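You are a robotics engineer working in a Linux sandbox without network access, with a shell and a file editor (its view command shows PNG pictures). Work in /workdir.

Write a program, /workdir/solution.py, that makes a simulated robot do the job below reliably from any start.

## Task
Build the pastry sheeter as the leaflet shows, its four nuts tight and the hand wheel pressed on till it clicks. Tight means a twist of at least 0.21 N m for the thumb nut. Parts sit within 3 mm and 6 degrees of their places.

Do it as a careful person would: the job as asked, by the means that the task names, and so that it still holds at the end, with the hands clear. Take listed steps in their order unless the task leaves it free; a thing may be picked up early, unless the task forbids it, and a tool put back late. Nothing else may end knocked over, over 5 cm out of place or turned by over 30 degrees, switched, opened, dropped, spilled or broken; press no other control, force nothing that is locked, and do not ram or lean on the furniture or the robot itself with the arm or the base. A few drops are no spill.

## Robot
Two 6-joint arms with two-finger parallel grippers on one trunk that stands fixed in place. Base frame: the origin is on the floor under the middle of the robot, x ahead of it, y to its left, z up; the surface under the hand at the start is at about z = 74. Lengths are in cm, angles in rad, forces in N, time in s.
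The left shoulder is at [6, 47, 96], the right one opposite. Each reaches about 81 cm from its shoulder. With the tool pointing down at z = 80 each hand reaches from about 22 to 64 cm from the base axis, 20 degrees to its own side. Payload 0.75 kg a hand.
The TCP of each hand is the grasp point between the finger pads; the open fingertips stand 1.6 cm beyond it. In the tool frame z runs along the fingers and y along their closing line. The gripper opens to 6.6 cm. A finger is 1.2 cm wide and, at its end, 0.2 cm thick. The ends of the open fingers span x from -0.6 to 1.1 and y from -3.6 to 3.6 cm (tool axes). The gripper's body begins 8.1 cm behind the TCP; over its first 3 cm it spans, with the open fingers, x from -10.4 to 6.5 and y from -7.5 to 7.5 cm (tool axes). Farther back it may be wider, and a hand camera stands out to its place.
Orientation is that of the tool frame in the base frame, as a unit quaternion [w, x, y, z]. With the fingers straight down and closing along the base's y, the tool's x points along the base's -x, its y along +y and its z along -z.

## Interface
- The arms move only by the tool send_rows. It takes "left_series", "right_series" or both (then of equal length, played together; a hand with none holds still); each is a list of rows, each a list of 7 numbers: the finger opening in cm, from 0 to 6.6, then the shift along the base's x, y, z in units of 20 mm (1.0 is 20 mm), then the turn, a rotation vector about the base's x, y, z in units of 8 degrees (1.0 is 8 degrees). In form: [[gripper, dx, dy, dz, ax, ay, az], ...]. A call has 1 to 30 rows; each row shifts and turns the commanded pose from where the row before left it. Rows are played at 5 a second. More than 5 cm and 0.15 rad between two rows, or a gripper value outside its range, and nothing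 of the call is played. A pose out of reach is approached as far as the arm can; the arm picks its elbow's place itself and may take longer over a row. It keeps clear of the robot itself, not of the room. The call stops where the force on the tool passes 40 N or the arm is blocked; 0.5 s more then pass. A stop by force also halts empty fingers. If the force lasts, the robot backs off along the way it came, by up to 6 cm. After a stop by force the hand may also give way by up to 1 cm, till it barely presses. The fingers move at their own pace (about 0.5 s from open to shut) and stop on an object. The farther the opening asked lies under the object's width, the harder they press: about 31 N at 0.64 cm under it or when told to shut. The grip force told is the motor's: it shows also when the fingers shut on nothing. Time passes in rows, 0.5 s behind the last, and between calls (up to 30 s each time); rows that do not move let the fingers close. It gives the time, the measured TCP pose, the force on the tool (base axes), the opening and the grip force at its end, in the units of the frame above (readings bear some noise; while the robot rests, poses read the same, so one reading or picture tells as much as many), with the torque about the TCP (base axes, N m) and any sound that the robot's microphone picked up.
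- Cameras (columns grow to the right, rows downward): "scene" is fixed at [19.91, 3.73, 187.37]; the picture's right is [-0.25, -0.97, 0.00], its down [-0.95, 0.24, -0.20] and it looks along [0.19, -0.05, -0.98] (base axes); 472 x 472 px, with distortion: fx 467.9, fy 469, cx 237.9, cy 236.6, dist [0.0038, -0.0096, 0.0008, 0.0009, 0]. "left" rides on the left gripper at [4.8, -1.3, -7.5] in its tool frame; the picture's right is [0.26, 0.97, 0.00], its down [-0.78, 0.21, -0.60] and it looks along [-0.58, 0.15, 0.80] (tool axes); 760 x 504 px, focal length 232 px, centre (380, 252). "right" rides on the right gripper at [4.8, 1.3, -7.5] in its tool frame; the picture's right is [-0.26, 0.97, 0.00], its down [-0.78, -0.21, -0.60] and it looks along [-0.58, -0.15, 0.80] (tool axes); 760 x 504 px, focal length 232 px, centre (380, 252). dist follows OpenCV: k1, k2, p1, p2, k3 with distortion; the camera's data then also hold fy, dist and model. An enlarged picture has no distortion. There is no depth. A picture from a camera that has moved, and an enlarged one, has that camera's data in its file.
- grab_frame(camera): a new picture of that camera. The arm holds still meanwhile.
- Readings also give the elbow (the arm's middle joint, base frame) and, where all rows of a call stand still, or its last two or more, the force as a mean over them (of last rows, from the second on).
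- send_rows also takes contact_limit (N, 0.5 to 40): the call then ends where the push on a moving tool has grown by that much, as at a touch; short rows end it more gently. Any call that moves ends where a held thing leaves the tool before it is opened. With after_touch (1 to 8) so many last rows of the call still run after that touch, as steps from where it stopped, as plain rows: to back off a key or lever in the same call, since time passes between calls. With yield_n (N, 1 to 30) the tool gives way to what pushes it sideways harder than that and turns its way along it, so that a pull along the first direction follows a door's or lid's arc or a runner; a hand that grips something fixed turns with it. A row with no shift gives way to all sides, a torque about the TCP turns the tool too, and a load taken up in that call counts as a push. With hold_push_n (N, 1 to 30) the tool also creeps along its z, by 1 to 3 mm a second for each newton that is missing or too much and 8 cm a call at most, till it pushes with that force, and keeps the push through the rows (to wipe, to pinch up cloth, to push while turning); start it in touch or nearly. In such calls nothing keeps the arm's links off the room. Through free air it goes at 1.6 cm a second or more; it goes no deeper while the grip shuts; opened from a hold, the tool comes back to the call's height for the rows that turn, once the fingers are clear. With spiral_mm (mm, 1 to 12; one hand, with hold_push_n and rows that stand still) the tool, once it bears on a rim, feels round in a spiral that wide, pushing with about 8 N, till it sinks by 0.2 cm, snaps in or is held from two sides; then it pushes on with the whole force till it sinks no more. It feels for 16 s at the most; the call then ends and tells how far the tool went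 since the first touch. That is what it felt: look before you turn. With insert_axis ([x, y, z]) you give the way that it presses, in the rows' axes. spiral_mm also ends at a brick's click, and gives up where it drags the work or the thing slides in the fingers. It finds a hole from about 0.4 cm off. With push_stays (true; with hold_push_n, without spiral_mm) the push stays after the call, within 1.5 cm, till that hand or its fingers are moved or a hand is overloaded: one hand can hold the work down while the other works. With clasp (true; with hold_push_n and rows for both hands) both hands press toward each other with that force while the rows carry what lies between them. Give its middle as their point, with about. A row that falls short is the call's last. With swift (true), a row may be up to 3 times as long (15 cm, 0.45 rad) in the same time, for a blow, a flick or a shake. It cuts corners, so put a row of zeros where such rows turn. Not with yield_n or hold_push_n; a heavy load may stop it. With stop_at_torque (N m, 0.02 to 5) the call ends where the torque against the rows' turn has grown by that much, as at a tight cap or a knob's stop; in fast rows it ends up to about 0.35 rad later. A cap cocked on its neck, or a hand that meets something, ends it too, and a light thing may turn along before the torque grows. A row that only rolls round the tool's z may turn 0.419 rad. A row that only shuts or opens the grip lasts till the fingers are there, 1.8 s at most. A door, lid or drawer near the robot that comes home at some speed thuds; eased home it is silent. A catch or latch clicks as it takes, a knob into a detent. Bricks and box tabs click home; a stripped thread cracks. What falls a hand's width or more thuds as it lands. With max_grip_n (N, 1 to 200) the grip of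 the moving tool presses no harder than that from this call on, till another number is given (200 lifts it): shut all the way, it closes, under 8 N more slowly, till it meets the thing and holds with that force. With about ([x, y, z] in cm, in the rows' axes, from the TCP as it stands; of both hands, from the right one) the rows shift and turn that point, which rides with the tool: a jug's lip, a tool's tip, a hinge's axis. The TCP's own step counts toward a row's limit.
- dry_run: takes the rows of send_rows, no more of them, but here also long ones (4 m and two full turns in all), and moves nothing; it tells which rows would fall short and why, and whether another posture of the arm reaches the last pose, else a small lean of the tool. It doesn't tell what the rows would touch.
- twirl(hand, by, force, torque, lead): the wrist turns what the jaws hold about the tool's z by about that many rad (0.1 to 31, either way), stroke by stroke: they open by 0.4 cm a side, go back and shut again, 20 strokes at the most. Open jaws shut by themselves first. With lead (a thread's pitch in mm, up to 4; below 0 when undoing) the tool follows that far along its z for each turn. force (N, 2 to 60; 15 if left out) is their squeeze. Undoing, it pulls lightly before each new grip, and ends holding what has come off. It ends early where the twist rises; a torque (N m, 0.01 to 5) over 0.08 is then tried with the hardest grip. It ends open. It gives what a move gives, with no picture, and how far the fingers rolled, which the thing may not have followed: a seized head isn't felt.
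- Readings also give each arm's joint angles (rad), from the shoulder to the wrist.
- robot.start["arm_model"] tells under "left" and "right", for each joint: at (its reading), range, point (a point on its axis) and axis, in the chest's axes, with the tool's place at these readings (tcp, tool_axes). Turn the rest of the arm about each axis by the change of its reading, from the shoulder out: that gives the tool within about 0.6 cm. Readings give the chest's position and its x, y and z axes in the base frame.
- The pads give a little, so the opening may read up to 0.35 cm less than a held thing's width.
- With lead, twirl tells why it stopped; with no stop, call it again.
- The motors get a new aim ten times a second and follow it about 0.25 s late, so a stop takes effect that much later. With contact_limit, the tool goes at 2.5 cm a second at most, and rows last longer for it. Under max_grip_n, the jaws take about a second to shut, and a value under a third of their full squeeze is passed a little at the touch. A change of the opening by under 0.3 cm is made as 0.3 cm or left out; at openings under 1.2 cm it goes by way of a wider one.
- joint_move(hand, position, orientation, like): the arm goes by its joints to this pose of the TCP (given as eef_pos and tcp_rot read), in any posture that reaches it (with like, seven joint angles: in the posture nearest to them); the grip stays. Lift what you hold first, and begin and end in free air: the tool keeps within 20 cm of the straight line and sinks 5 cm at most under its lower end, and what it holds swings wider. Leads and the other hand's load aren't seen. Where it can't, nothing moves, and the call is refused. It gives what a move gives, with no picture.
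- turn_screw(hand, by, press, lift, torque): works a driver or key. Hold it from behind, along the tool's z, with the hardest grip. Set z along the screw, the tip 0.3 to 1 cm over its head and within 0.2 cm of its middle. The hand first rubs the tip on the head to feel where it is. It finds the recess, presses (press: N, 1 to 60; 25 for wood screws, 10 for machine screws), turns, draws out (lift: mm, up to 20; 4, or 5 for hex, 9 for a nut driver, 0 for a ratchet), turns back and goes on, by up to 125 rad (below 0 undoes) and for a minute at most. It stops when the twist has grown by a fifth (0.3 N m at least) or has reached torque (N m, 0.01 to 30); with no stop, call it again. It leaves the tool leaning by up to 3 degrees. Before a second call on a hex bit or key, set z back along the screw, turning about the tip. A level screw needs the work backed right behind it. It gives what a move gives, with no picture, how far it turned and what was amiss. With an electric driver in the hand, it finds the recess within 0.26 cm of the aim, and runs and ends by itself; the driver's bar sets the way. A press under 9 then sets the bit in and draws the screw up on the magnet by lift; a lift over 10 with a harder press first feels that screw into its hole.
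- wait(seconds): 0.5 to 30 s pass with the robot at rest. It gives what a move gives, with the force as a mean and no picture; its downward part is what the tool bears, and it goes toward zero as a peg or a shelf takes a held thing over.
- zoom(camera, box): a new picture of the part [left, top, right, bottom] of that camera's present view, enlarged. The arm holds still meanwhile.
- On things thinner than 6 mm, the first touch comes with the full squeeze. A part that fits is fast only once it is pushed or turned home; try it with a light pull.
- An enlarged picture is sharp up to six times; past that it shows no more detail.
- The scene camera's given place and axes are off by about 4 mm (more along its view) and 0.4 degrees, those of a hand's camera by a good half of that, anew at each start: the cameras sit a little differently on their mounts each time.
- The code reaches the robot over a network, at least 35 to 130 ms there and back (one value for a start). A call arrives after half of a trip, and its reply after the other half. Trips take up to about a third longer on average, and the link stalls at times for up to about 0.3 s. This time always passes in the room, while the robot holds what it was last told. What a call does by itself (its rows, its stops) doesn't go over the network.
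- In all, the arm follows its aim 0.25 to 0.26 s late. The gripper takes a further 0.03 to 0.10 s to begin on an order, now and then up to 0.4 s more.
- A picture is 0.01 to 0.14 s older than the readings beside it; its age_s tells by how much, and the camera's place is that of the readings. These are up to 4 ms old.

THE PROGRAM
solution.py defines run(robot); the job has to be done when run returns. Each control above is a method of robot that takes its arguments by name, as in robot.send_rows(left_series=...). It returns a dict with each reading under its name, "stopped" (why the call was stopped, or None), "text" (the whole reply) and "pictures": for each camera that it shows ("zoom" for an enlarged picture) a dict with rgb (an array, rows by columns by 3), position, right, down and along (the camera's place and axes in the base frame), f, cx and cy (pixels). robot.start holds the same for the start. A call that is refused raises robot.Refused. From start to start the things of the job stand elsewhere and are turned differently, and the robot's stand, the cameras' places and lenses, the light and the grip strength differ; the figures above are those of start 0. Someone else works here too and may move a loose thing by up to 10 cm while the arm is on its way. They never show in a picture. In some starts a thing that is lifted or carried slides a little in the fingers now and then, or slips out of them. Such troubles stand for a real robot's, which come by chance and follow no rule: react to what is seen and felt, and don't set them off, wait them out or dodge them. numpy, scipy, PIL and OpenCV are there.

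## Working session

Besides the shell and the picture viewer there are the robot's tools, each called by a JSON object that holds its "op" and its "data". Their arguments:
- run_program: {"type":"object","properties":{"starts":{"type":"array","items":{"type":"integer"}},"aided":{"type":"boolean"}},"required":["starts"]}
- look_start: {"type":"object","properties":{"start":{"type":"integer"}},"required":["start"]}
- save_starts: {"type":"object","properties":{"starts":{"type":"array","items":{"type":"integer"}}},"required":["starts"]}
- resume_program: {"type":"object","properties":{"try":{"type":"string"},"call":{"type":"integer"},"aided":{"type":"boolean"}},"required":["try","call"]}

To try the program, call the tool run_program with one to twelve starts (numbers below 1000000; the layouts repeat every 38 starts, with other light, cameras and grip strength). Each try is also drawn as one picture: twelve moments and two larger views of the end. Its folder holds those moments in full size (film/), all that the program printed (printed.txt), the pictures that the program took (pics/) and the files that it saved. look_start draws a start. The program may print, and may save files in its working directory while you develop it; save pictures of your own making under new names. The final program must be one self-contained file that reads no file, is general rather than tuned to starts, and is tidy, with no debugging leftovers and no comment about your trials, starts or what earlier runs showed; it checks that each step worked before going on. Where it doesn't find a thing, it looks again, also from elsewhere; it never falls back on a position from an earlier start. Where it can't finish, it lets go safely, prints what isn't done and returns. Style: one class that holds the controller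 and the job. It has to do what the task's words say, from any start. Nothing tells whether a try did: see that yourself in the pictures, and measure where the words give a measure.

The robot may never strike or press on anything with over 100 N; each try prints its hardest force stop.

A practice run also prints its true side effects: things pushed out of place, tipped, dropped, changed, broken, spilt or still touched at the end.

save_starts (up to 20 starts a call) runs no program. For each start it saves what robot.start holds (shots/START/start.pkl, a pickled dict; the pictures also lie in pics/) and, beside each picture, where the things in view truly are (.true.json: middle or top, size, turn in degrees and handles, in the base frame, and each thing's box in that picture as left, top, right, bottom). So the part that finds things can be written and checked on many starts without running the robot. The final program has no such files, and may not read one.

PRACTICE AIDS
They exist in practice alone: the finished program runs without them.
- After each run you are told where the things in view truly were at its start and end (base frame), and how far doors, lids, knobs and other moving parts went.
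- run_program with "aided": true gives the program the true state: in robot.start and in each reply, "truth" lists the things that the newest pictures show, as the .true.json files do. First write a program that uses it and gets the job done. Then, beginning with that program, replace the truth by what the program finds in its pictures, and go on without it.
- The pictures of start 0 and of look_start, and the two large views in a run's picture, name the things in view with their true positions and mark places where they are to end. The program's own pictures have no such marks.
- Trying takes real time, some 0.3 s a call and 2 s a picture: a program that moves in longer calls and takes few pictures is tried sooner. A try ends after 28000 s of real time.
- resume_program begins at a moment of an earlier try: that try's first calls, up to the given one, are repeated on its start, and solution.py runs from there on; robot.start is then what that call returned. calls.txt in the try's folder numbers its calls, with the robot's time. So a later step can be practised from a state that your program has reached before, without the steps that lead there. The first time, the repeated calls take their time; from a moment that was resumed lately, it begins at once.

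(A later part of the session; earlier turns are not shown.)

View /workdir/pics/m.png

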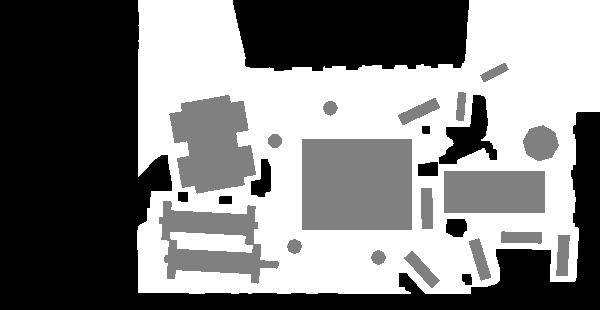

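```bash
cd /workdir && ls && wc -l src/*.py && cat mk.sh && cat dev/main_flow.py && cat dev/wrap.py && cat dev/lg.sh
```

```text
dev
mk.sh
pics
runs
shots
solution.py
src
start0
  268 src/a_geometry.py
  135 src/b_sheeter.py
  335 src/c_vision.py
  136 src/d_planning.py
  173 src/e_motion.py
  252 src/f_looking.py
   77 src/g_choosing.py
  261 src/h_job.py
 1637 total
#!/bin/sh
cat /workdir/src/[a-z]_*.py > /workdir/dev/job.py
import sys; sys.path.insert(0,'/workdir/dev')
from wrap import *
def run(robot):
    s,resumed=begin(robot)
    try:
        if not resumed:
            s.wake(); s.find_base(); s.calibrate(); s.survey(); save(s,'surveyed')
            s.persist(s.fetch_ahead)
        for seat in SEATS[:13]:
            if any(p.seat is seat for p in s.parts): continue
            s.persist(s.mount,seat)
        save(s,'end'); s.log('DONE')
    except Exception: traceback.print_exc(file=sys.stdout)
import sys,pickle,time,os,json,traceback,functools; sys.path.insert(0,'/workdir/dev')
import job
from job import *
np.set_printoptions(precision=2,suppress=True,linewidth=220)
class Proxy:
    def __init__(s,r,n=0): s.r=r; s.n=n; s.start=r.start; s.Refused=r.Refused; s.fmax=0
    def __getattr__(s,k):
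        f=getattr(s.r,k)
        def g(**a):
            s.n+=1; o=f(**a)
            if o.get('stopped'): print('   STOP',s.n,k,o['stopped'][:100])
            t=o.get('text','')
            for l in t.splitlines():
                if any(w in l.lower() for w in ('sound','heard','click','thud','crack')): print('   HEARD',s.n,l[:150])
            return o
        return g
OBJ=list(KINDS)+list(SEATS)
class P(pickle.Pickler):
    def persistent_id(s,o):
        if isinstance(o,Record):
            for i,x in enumerate(OBJ):
                if x is o: return i
class U(pickle.Unpickler):
    def persistent_load(s,i): return OBJ[i]
def save(S,tag):
    d={k:v for k,v in vars(S).items() if k!='robot'}; d['n']=S.robot.n
    P(open(f'state_{S.robot.n:04d}_{tag}.pkl','wb')).dump(d)
def restore(robot,f):
    d=U(open(f,'rb')).load(); S=Dev.__new__(Dev); S.robot=Proxy(robot,d.pop('n')); vars(S).update(d); return S
def desc(g):
    z=g.pose[:3,2]; return '%+.1f/%+.0f%s'%(carry(g.pose,PAD[None])[0,0],np.degrees(np.arcsin(np.clip(z[0] if abs(z[1])<.05 else np.hypot(*z[:2]),-1,1))),('*' if g.width==5.4 else '')+('' if g.final else '~'))
def vec(a,b):
    v=to_vector(inverse(a)@b); return 'mm%s deg%s'%((v[3:]*10).round(1),np.degrees(v[:3]).round(1))
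def overlay(view,shape,pose,name):
    im=np.ascontiguousarray(view.rgb[:,:,::-1].clip(0,255).astype(np.uint8))
    for p in visible_edges(view,shape,pose).places: cv2.circle(im,(int(round(p[0]*8)),int(round(p[1]*8))),7,(255,0,255),-1,cv2.LINE_AA,3)
    os.makedirs('ov',exist_ok=True); cv2.imwrite(f'ov/{name}.jpg',im)
CUR=[None]
_locate=job.locate
def locate_(view,shape,poses,*a,**k):
    f=_locate(view,shape,poses,*a,**k); S=CUR[0]; who=sys._getframe(1).f_code.co_name
    if getattr(view,'hand',None) and who!='recognise':
        name=next((k.name for k in KINDS if k.shape is shape),'?')
        print('    %d %s %s sc %.2f n %d %s'%(S.robot.n,who,name[:9],f.score,f.seen,vec(poses[0],f.pose)))
        overlay(view,shape,f.pose,'%04d_%s'%(S.robot.n,who))
        if os.path.exists('/workdir/dev/keepviews'):
            pickle.dump((view.rgb,view.focal,view.centre+.5,view.pose,view.blockers,name,poses,a,k,f.pose),open('ov/%04d.pkl'%S.robot.n,'wb'))
    return f
job.locate=locate_
class Dev(Sheeter):
    def log(s,*a): print('%d t%.0f'%(s.robot.n,s.reading['clock']),*a,flush=True)
    def send(s,hand,aims,**k):
        a0,q0=hand.aim.copy(),s.joints(hand)
        try: super().send(hand,aims,**k)
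        finally:
            with open('moves.pkl','ab') as f: pickle.dump(dict(n=s.robot.n,side=hand.side,a0=a0,q0=q0,aims=np.array(aims),q=s.joints(hand),F=s.reading[hand.side+'_wrist_force'],T=s.reading[hand.side+'_wrist_torque'],held=hand.part and hand.part.kind.name,who=[sys._getframe(i).f_code.co_name for i in (1,2,3,4)],t=s.reading['clock']),f)
    def scene_view(s):
        v=super().scene_view(); pickle.dump((v.rgb.clip(0,255).astype(np.uint8),v.focal,v.centre+.5,v.pose),open('scene.pkl','wb')); return v
    def survey(s):
        super().survey(); s.log('survey',' '.join('%s(%.0f,%.0f)%s'%(p.kind.name[:2]+p.kind.name.split()[-1][:2],*p.pose[:2,3],'?%.0f'%p.doubt if p.doubt else '') for p in s.parts if not p.seat))
    def adjust(s):
        m=super().adjust(); s._m=m; return m
    def calibrate(s):
        try: super().calibrate()
        finally:
            s.log('calib base',s.base[:2,3],'yaw %.1f'%np.degrees(np.arctan2(*s.base[1::-1,0])),'misfit',getattr(s,'_m',np.zeros(0)).round(1),'scene',s.scene_error[:2,3])
            for h in s.hands: print('   ',h.side,np.degrees(h.offsets),vec(np.eye(4),h.skew))
    def plan(s,parts,seat,**k):
        t=time.process_time(); p=super().plan(parts,seat,**k)
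        s.log('plan',seat.kind.name,'%.0fs'%(time.process_time()-t),p and 'cost %.1f %s %s %s'%(p.cost,p.hand.side,desc(p.grasp),'' if not p.meeting else 'via %s %s'%(p.meeting.pose[:3,3].round(),desc(p.meeting.take) if p.meeting.taker else 'table')))
        return p
    def settle(s,hand,goal,*a,**k):
        n=s.robot.n; super().settle(hand,goal,*a,**k); print('    %d settle %d %s'%(s.robot.n,s.robot.n-n,vec(goal,s.tool(hand))))
    def slide(s,hand,goal,*a,**k):
        super().slide(hand,goal,*a,**k)
        if sys._getframe(1).f_code.co_name not in('settle','let_go'): print('    %d slide %s F%s d%.1f'%(s.robot.n,(step_between(goal,s.tool(hand))[3:]*10).round(1),np.round(s.reading[hand.side+'_wrist_force']),joints_for(hand.side,goal)[1]))
    def set_jaws(s,hand,o):
        super().set_jaws(hand,o)
        if o==0: print('    %d shut %.2f'%(s.robot.n,s.width(hand)))
    def mount(s,seat):
        save(s,'s%d'%[x is seat for x in SEATS].index(True)); return super().mount(seat)
    def seek(s,hand,way,*a):
        t=s.tool(hand); super().seek(hand,way,*a); print('    %d SEEK %s %s'%(s.robot.n,(step_between(t,s.tool(hand))[3:]*10).round(1),np.degrees(step_between(t,s.tool(hand))[:3]).round(1)))
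    def recover(s):
        s.log('RECOVER',[s.width(h) for h in s.hands]); super().recover(); save(s,'rec')
    def move_base(s,p):
        s.log('MOVEBASE',vec(s.base,p)); super().move_base(p)
def begin(robot):
    sys.stdout=open("log.txt","w",buffering=1)
    f='/workdir/dev/resume.txt'; path=open(f).read().strip() if os.path.exists(f) else ''
    S=restore(robot,path) if path else Dev(Proxy(robot)); CUR[0]=S; return S,bool(path)
def moves(f):
    o=[]
    with open(f,'rb') as h:
        while True:
            try: o.append(pickle.load(h))
            except EOFError: return o
#!/bin/sh
# compact log: lg.sh run [grep-v pattern] [tail]
grep -v '^ *\(File\|\^\|~\|self\.\|s\.\|try\|n=\|super\|raise\|save\|return\|Traceback\|if k\)' /workdir/runs/$1*/log.txt | grep -v "${2:-ZZZ}" | cut -c1-160 | tail -n ${3:-60}
```

```bash
cd /workdir && cat src/a_geometry.py src/b_sheeter.py
```

```text
"""Builds the pastry sheeter with both arms.

Every part is an edge model that is fitted to the pictures.  The arms calibrate
themselves on the sheeter's base, and each grasp, hand-over and insertion is
chosen for reach and clearance.  Lengths are in cm, poses are 4 x 4 matrices.
"""
from functools import lru_cache
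from itertools import product
from types import SimpleNamespace as Record

import cv2
import numpy as np
from scipy.optimize import least_squares
from scipy.spatial import ConvexHull
from scipy.spatial.transform import Rotation

TABLE = 74.0
WORK_AREA = ((17.0, 79.0), (-66.0, 54.0))
UP = np.array([0.0, 0.0, 1.0])
inverse = np.linalg.inv
length = np.linalg.norm


# ---------------------------------------------------------------- poses

def frame(rotation=np.eye(3), position=(0, 0, 0)):
    pose = np.eye(4)
    pose[:3, :3], pose[:3, 3] = rotation, position
    return pose


def shift(x, y, z):
    return frame(position=(x, y, z))


def spin(axis, angle):
    """Turn about axis 0, 1 or 2 by one angle or an array of them, in rad."""
    pose = np.tile(np.eye(4), np.shape(angle) + (1, 1))
    i, j = (axis + 1) % 3, (axis + 2) % 3
    pose[..., i, i] = pose[..., j, j] = np.cos(angle)
    pose[..., j, i], pose[..., i, j] = np.sin(angle), -np.sin(angle)
    return pose


def turn(axis, degrees):
    return spin(axis, np.radians(degrees))


def lifted(pose, height, way=UP):
    """The pose moved along a direction by one distance or an array of them."""
    moved = pose + np.zeros(np.shape(height) + (1, 1))
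    moved[..., :3, 3] += np.multiply.outer(height, way)
    return moved


def carry(pose, points):
    return points @ np.swapaxes(pose[..., :3, :3], -1, -2) + pose[..., None, :3, 3]


def to_vector(pose):
    return np.r_[Rotation.from_matrix(pose[:3, :3]).as_rotvec(), pose[:3, 3]]


def to_pose(vector):
    return frame(Rotation.from_rotvec(vector[:3]).as_matrix(), vector[3:])


def apart(a, b):
    """Distance and angle (degrees) between two poses."""
    step = to_vector(inverse(a) @ b)
    return length(step[3:]), np.degrees(length(step[:3]))


def pointing_down(direction):
    """The smallest turn that makes a direction point down."""
    axis = np.cross(direction, -UP) + (1e-9, 0, 0)
    return to_pose(np.r_[axis / length(axis) * np.arctan2(length(axis), -direction[2]), 0, 0, 0])


def upright(pose, height):
    """The level pose with the same heading, at the given height."""
    return shift(*pose[:2, 3], height) @ spin(2, np.arctan2(pose[1, 0], pose[0, 0]))


# ---------------------------------------------------------------- the arms

SHOULDER = {"left": np.array([6.0, 47.0, 96.0]), "right": np.array([6.0, -47.0, 96.0])}
JOINT_SIGNS = {"left": np.array([-1, 1, 1, -1, 1, -1]), "right": np.ones(6)}
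UPPER_ARM, FOREARM, HAND_LENGTH = (5.955, 0.0, 30.0), 30.0, 19.98
JOINT_LIMITS = np.array([[-2.0, -1.2, 0.5, -2.6, 0.3, -2.95], [2.0, 1.2, 2.9, 2.6, 2.1, 2.95]])
JOINT_LEVERS = np.array([50.0, 50.0, 35.0, 20.0, 20.0, 8.0])
ARM_ERRORS = np.r_[np.radians([1.5, 1.5, 1.5, 4, 4, 4, 0.3, 0.3, 0.3]), 0.25, 0.25, 0.25]  # joints, camera mount
FULL_STRETCH = 59.2
FINGERS_DOWN = turn(1, 180)
PAD = np.array([0.25, 0.0, 0.9])
WIDEST = 6.6


def arm_frames(side, joints):
    """Poses of the elbow, the wrist and the tool."""
    q = np.moveaxis(joints, -1, 0)
    elbow = shift(*SHOULDER[side]) @ spin(2, q[0]) @ spin(1, q[1]) @ shift(*UPPER_ARM)
    wrist = elbow @ spin(1, q[2]) @ shift(0, 0, FOREARM) @ spin(2, q[3]) @ spin(1, q[4])
    return elbow, wrist, wrist @ spin(2, q[5]) @ shift(0, 0, HAND_LENGTH)


def tool_at(side, joints):
    return arm_frames(side, joints)[2]


def joints_for(side, tool, limit=FULL_STRETCH + 0.4):
    """Joint angles for tool poses, and the stretch from shoulder to wrist that they ask for."""
    x, y, z = np.moveaxis(tool[..., :3, 3] - HAND_LENGTH * tool[..., :3, 2] - SHOULDER[side], -1, 0)
    upper, crook = length(UPPER_ARM), np.arctan2(UPPER_ARM[0], UPPER_ARM[2])
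    waist, stretch = np.arctan2(y, x), np.sqrt(x * x + y * y + z * z)
    bend = np.arccos((np.clip(stretch, 5, limit) ** 2 - upper ** 2 - FOREARM ** 2) / (2 * upper * FOREARM))
    pitch = np.arctan2(np.hypot(x, y), z) - np.arctan2(FOREARM * np.sin(bend), upper + FOREARM * np.cos(bend))
    rest = spin(1, -pitch - bend) @ spin(2, -waist) @ tool
    joints = (waist, pitch - crook, bend + crook, np.arctan2(rest[..., 1, 2], rest[..., 0, 2]),
              np.arccos(np.clip(rest[..., 2, 2], -1, 1)), np.arctan2(rest[..., 2, 1], -rest[..., 2, 0]))
    return np.stack(joints, -1), stretch


def joint_play(side, joints, load):
    """Middle and half width of the band in which a joint's command may lie without moving it."""
    places = [pose[:3, 3] - SHOULDER[side] for pose in arm_frames(side, joints)]
    elbow, wrist, tool = (p[0] * np.cos(joints[0]) + p[1] * np.sin(joints[0]) for p in places)
    on_shoulder = 0.30 * elbow + 0.25 * wrist + (0.09 + 0.5 * load) * tool
    on_elbow = 0.14 * (wrist - elbow) + (0.05 + 0.5 * load) * (tool - elbow)
    middle = np.array([0, -on_shoulder, -on_elbow, 0, 0, 0])
    half = np.array([2.8, 8 + 0.5 * abs(on_shoulder), 4.5 + 0.6 * abs(on_elbow), 3.5, 4.5, 2.5])
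    return middle / 1000, half / 1000


# ---------------------------------------------------------------- shapes

def sketch(**fields):
    """A shape: visible edges (points, tangents, radii, weights) and convex solids (planes, corners, dots)."""
    empty = dict(points=(0, 3), tangents=(0, 3), radii=(0,), weights=(0,),
                 planes=(0, 10, 4), bounds=(0, 4), corners=(0, 3), dots=(0, 3))
    return Record(**{name: np.asarray(fields.get(name, np.zeros(size)), float) for name, size in empty.items()})


def join(*shapes):
    return Record(**{name: np.concatenate([vars(s)[name] for s in shapes]) for name in vars(sketch())})


def moved(shape, pose):
    rotation = pose[:3, :3].T
    normals = shape.planes[..., :3] @ rotation
    offsets = shape.planes[..., 3:] - normals @ pose[:3, 3:]
    return sketch(points=carry(pose, shape.points), tangents=shape.tangents @ rotation, radii=shape.radii,
                  weights=shape.weights, planes=np.concatenate([normals, offsets], -1),
                  bounds=np.c_[carry(pose, shape.bounds[:, :3]), shape.bounds[:, 3]],
                  corners=carry(pose, shape.corners), dots=carry(pose, shape.dots))


def line(a, b, radius=0.0, weight=1.0):
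    """A straight edge; with a radius, one outline of the cylinder round it."""
    a, b = np.asarray(a, float), np.asarray(b, float)
    size = length(b - a)
    count = int(size / (0.2 + size / 100)) + 1
    return sketch(points=a + np.outer((np.arange(count) + 0.5) / count, b - a), radii=[radius] * count,
                  tangents=[(b - a) / size] * count, weights=[weight] * count)


def ring(centre, axis, radius, arc=(0, 360), weight=1.0):
    count = int(max(18, radius * 30) * (arc[1] - arc[0]) / 360)
    turns = turn(axis, arc[0] + (np.arange(count) + 0.5) / count * (arc[1] - arc[0]))
    return sketch(points=centre + radius * turns[:, :3, (axis + 1) % 3], tangents=turns[:, :3, (axis + 2) % 3],
                  radii=[0] * count, weights=[weight] * count)


def solid(first, second):
    """The convex body between two polygons with the same number of corners."""
    corners = np.r_[first, second].astype(float)
    planes = ConvexHull(corners).equations
    planes = planes[np.unique(planes.round(4) + 0.0, axis=0, return_index=True)[1]]
    ends = zip(np.r_[first, first, second], np.r_[second, np.roll(first, 1, 0), np.roll(second, 1, 0)])
    dots = np.concatenate([np.linspace(a, b, int(length(b - a) / 0.9) + 2) for a, b in ends])
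    middle = corners.mean(0)
    return sketch(planes=[np.resize(planes, (10, 4))], corners=np.resize(corners, (16, 3)),
                  dots=np.unique(dots, axis=0), bounds=[np.r_[middle, length(corners - middle, axis=1).max()]])


def rectangle(xs, ys, z):
    return np.array([(xs[0], ys[0], z), (xs[1], ys[0], z), (xs[1], ys[1], z), (xs[0], ys[1], z)])


def slab(xs, ys, zs):
    return solid(rectangle(xs, ys, zs[0]), rectangle(xs, ys, zs[1]))


def box(xs, ys, zs):
    low, high = rectangle(xs, ys, zs[0]), rectangle(xs, ys, zs[1])
    ends = zip(np.r_[low, low, high], np.r_[high, np.roll(low, 1, 0), np.roll(high, 1, 0)])
    return join(solid(low, high), *(line(a, b) for a, b in ends))


def rod(centre, axis, radius, span, rims=(None, None), weight=1.0):
    """A cylinder; rims gives the radii of the rings seen at its ends (0: none, None: its own)."""
    ends = [np.array(centre, float) + along * np.eye(3)[axis] for along in span]
    octagon = radius * turn(axis, np.arange(8) * 45)[:, :3, (axis + 1) % 3]
    rings = [ring(end, axis, rim or radius, weight=weight) for end, rim in zip(ends, rims) if rim != 0]
    outlines = [line(*ends, sign * radius, weight) for sign in (1, -1)]
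    return join(solid(ends[0] + octagon, ends[1] + octagon), *rings, *outlines)


def drilled(size, holes, radius):
    x, y, z = size
    return join(box((-x / 2, x / 2), (-y / 2, y / 2), (0, z)),
                *(ring((*hole, level), 2, radius) for hole in holes for level in (0, z)))


def bearing_block(height, grooves):
    shape = drilled((8.0, 2.0, height), [(2.8, 0), (-2.8, 0)], 0.48)
    for level in grooves:
        cut = (np.abs(shape.points[:, 0]) < 0.65) & (np.abs(shape.points[:, 2] - level) < 0.1)
        shape.weights[cut] = 0
        arc = (90, 270) if level else (-90, 90)
        shape = join(shape, *(ring((0, y, level), 1, 0.625, arc, 2) for y in (1, -1)),
                     *(line((x, -1, level), (x, 1, level)) for x in (0.625, -0.625)))
    return shape


def roller(stub):
    extension = [rod((0, 0, 0), 0, 0.6, (9.8, stub), (0, None), 4)] if stub > 9.8 else []
    return join(rod((0, 0, 0), 0, 2.0, (-7.5, 7.5)), rod((0, 0, 0), 0, 0.6, (-9.8, -7.5), (None, 0), 2),
                rod((0, 0, 0), 0, 0.6, (7.5, 9.8), (0, 0 if extension else None), 2), *extension)


@lru_cache
def gripper(opening):
    half = opening / 2
    pieces = [slab((-2.8, 2.5), (-7.6, 7.6), (-10.3, -7.4)), slab((4.0, 6.4), (-2.4, 2.4), (-9.2, -6.9)),
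              slab((-7.5, 2.0), (-2.0, 2.0), (-14.0, -11.0)), slab((-3.5, 3.5), (-3.5, 3.5), (-23.0, -14.0)),
              solid(*(np.array([(-10.5, y, -9.4), (-6.0, y, -11.0), (-7.5, y, -14.0), (-11.4, y, -12.3)])
                      for y in (-2.3, 2.3)))]
    for sign in (1, -1):
        root = sign * (half + 0.35), sign * (half + 2.75)
        tip = rectangle((-0.4, 0.9), (sign * half, sign * (half + 0.22)), 1.6)
        pieces += [solid(tip, rectangle((-2.4, 2.6), root, -4.0)), slab((-2.8, 2.8), root, (-7.4, -4.0))]
    return join(*pieces)


def depth_outside(points, planes):
    """How far each point lies outside the nearest of the solids."""
    flat = planes.transpose(1, 0, 2).reshape(-1, 4).astype(np.float32)
    heights = flat[:, :3] @ points.T.astype(np.float32) + flat[:, 3:]
    return heights.reshape(10, len(planes), -1).max(0).min(0)


def clearance(shape, poses, world, care=3.0):
    """The gap between the shape at each pose and the world's solids or the table, at most care."""
    dots = carry(poses, shape.dots)
    gaps = np.minimum(dots[..., 2] - TABLE, care)
    low, high = dots.min((0, 1)) - care, dots.max((0, 1)) + care
    middles, radii = world.bounds[:, :3], world.bounds[:, 3]
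    near = length(middles - np.clip(middles, low, high), axis=1) < radii
    if near.any():
        inside = dots[..., 2] < world.corners[:, 2].max() + care
        gaps[inside] = np.minimum(gaps[inside], depth_outside(dots[inside], world.planes[near]))
    gaps = gaps.min(1)
    others = world.dots[((world.dots > low) & (world.dots < high)).all(1)][::2]
    if len(others):
        local = carry(inverse(poses), others).reshape(-1, 3)
        gaps = np.minimum(gaps, depth_outside(local, shape.planes).reshape(len(poses), -1).min(1))
    return gaps


# ---------------------------------------------------------------- the sheeter

PLATE, SUPPORT_TOP, THREAD_FOOT, POST_TOP = 1.3, 6.9, 12.9, 14.25
POSTS = list(product((8.8, -8.8), (2.8, -2.8)))


def sheeter_base():
    """The base; its feed side, with the long pegs, is towards -y and its hand wheel towards +x."""
    pieces = [box((-10.95, 10.95), (-8.95, 8.95), (0, PLATE))]
    for x, y in POSTS:
        pieces += [rod((x, y, 0), 2, 0.395, (PLATE, POST_TOP - 0.1), (0, 0)), ring((x, y, POST_TOP), 2, 0.29)]
    for x, (y, top) in product((6.0, -6.0), ((-5.5, 8.7), (5.5, 7.3))):
        pieces.append(box((x - 0.67, x + 0.67), (y - 2.47, y + 2.47), (PLATE, SUPPORT_TOP - 0.03)))
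        for peg in (y - 1.5, y + 1.5):
            pieces += [rod((x, peg, 0), 2, 0.29, (SUPPORT_TOP, top - 0.1), (0, 0), 2),
                       ring((x, peg, top), 2, 0.22, weight=2)]
    return join(*pieces)


def grasps(points, width, yaws=(0, 180), leans=range(-50, 51, 10), heft=0.1, stance=np.eye(4), final=True):
    """Tool poses in a part's frame that put the pads on the points, leaning about the closing line.

    The points are those of the part lying in the given stance.  Only a final grasp serves to mount it.
    """
    return [Record(pose=inverse(stance) @ shift(*point) @ turn(2, yaw) @ turn(1, lean) @ FINGERS_DOWN @ shift(*-PAD),
                   width=width, cost=heft * point[0] ** 2, square=None, final=final, sink=0.0)
            for point, yaw, lean in product(points, yaws, leans)]


def askew(holds, axis, degrees, rise=0.0):
    """Grasps that meet a part at an angle.  They reach farther, but only serve to bring it nearer."""
    turned = []
    for grasp, sign in product(holds, (1, -1)):
        pad = carry(grasp.pose, PAD[None])[0]
        pose = shift(*pad + rise * UP) @ turn(axis, sign * degrees) @ shift(*-pad) @ grasp.pose
        turned.append(Record(pose=pose, width=grasp.width + degrees / 25, cost=grasp.cost + 2 + degrees / 10,
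                             square=grasp.pose, final=False, sink=0.0))
    return turned


def lying(shape, roll):
    """The pose in which a shape rests with its middle over the origin, rolled about its length."""
    corners = carry(turn(0, roll), shape.corners[:16])
    return shift(*-corners[:, :2].mean(0), -corners[:, 2].min()) @ turn(0, roll)


def kind(name, shape, colour, holds, count=2, alike=turn(2, [0, 180]), headings=(0,), rolls=(0,), rescues=(),
         stand=None, mass=0.05):
    """A kind of part.

    alike are the turns that leave it the same, and headings those that leave only its outline the same.  Its first
    stance is the one in which it is laid out; rescues are further grasps for when it has fallen.
    """
    stances = [shift(0, 0, -stand.corners[:, 2].min())] if stand else []
    return Record(name=name, shape=shape, colour=colour, grasps=holds, count=count, alike=alike, headings=headings,
                  stances=stances + [lying(shape, roll) for roll in rolls], rescues=list(rescues), stand=stand,
                  mass=mass)


def block_kind(colour, height, grooves):
    shape = bearing_block(height, grooves)
    points = [(x, 0, height - 1.0) for x in (-3.2, -1.6, 0, 1.6, 3.2)]
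    middle = grasps(points[2:3], 2.0)
    rescues = grasps([(x, 0, 1.3) for x in (-3, -1.6, 1.6, 3)], height, stance=lying(shape, 90), final=False)
    rescues += grasps(points, 2.0, stance=lying(shape, 180), final=False)
    return kind(colour + " block", shape, colour, grasps(points, 2.0) + askew(middle, 0, 14) + askew(middle, 2, 25),
                rolls=(0, 90) if len(grooves) == 2 else (0, 90, -90, 180), rescues=rescues)


def roller_kind(name, stub):
    cradle = join(*(slab((x - 0.7, x + 0.7), (-3.8, 3.8), (-3.0, 0.8)) for x in (8.4, -8.4)))
    ends = (0,) if stub > 9.8 else (0, 180)
    alike = np.array([turn(2, end) @ turn(0, roll) for end in ends for roll in range(0, 360, 10)])
    holds = grasps([(x, 0, 0.25) for x in (-3, -1.5, 0, 1.5, 3)], 4.0, heft=0.4)
    return kind(name, roller(stub), "steel", holds, 1, alike, stand=cradle, mass=0.3)


def bed_kind():
    """A bed that lies flat on the table is pinched with the fingertips sunk down to the table."""
    holds = grasps([(x, 0, 0.35) for x in (-4.5, -3, -1.5, 0, 1.5, 3, 4.5)], 5.8, heft=0.25)
    for grasp in grasps([(x, 0, 0) for x in (-1.5, 0, 1.5)], 5.8, leans=range(-30, 31, 10), heft=0.5):
        lowest = carry(grasp.pose, gripper(5.8).corners)[:, 2].min()
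        holds.append(Record(**{**vars(grasp), "pose": lifted(grasp.pose, 0.4 - lowest), "sink": 0.4,
                               "cost": grasp.cost + 3}))
    rack = join(slab((-4.8, 4.8), (-4.5, 4.5), (-1.15, -0.7)),
                *(slab((x - 0.7, x + 0.7), (-4.5, 4.5), (-1.15, 0)) for x in (4, -4)))
    return kind("dough bed", drilled((14.8, 5.8, 0.5), list(product((6, -6), (1.5, -1.5))), 0.38), "steel", holds,
                stand=rack, mass=0.1)


def guide_kind():
    shape = drilled((5.4, 1.4, 1.8), [(1.5, 0), (-1.5, 0)], 0.38)
    middle = grasps([(0, 0, 1.2)], 1.4)
    holds = grasps([(x, 0, 1.2) for x in (-1.5, 0, 1.5)], 1.4) + grasps([(0, 0, 1.2)], 5.4, (90, 270))
    return kind("dough guide", shape, "yellow", holds + askew(middle, 0, 15, 0.3) + askew(middle, 2, 30), rolls=(0, 90),
                rescues=grasps([(0, -0.35, 1.15)], 5.4, (90, 270), stance=lying(shape, 90)))


BASE = kind("base", sheeter_base(), "green", [], 1, turn(2, [0]), (0, 180))
BRIDGE = kind("bridge plate", join(drilled((20.0, 8.0, 0.6), POSTS, 0.48), box((-3.9, 3.9), (-0.75, 0.75), (0.6, 3.0))),
              "green", grasps([(x, 0, 1.8) for x in (-2.4, -1.2, 0, 1.2, 2.4)], 1.5, heft=0.4), 1, mass=0.2)
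BED = bed_kind()
LONG_ROLLER, SHORT_ROLLER = roller_kind("long-axle roller", 12.8), roller_kind("short-axle roller", 9.8)
WHEEL = kind("hand wheel", join(rod((0, 0, 0), 2, 3.5, (0, 0.7)), rod((0, 0, 0), 2, 1.16, (0.7, 2.7)),
                                rod((2.65, 0, 0), 2, 0.66, (0.7, 5.0), weight=2)), "black",
             grasps([(0, 0, 1.9)], 2.3, range(0, 360, 15), range(-60, 61, 10)), 1, turn(2, [0]),
             range(0, 360, 12), mass=0.1)
BLACK, RED, WHITE = block_kind("black", 4.2, [4.2]), block_kind("red", 4.4, [0, 4.4]), block_kind("white", 2.4, [0])
GUIDE = guide_kind()
NUT = kind("thumb nut", join(rod((0, 0, 0), 2, 1.37, (0, 1.5)), ring((0, 0, 1.5), 2, 0.49, weight=2)), "yellow",
           grasps([(0, 0, 1.15)], 2.75, (0,)), 4, turn(2, np.arange(0, 360, 15)), rolls=(0, 90), mass=0.0)
KINDS = (BASE, BRIDGE, BED, LONG_ROLLER, SHORT_ROLLER, WHEEL, RED, BLACK, WHITE, GUIDE, NUT)


def seat(part, pose, entry, fall=0.0, way=UP, free=None):
    """A part's place on the base.  It meets its pins entry before it and may be let go up to fall before it."""
    return Record(kind=part, pose=pose, entry=entry, fall=fall, way=np.array(way, float),
                  poses=pose @ (part.alike if free is None else free))


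def block_seats(part, level):
    return [seat(part, shift(x, 0, level) @ turn(2, 90), POST_TOP - level, min(4.0, THREAD_FOOT - level - 0.6))
            for x in (8.8, -8.8)]


SEATS = [seat(BED, shift(0, 5.5, SUPPORT_TOP), 0.4), seat(BED, shift(0, -5.5, SUPPORT_TOP), 1.8, 0.6),
         *(seat(GUIDE, shift(x, -5.5, 7.4) @ turn(2, 90), 1.3, 0.3) for x in (6, -6)),
         *block_seats(BLACK, PLATE), seat(LONG_ROLLER, shift(0, 0, PLATE + 4.2), 4.0, 3.0),
         *block_seats(RED, PLATE + 4.2), seat(SHORT_ROLLER, shift(0, 0, PLATE + 8.6), 2.0, 1.0),
         *block_seats(WHITE, PLATE + 8.6), seat(BRIDGE, shift(0, 0, PLATE + 11.0), POST_TOP - PLATE - 11.0),
         *(seat(NUT, shift(x, y, THREAD_FOOT), POST_TOP - THREAD_FOOT) for x, y in POSTS),
         seat(WHEEL, shift(10.6, 0, PLATE + 4.2) @ turn(1, 90), 2.2, way=(1, 0, 0),
              free=turn(2, np.arange(0, 360, 15)))]
```

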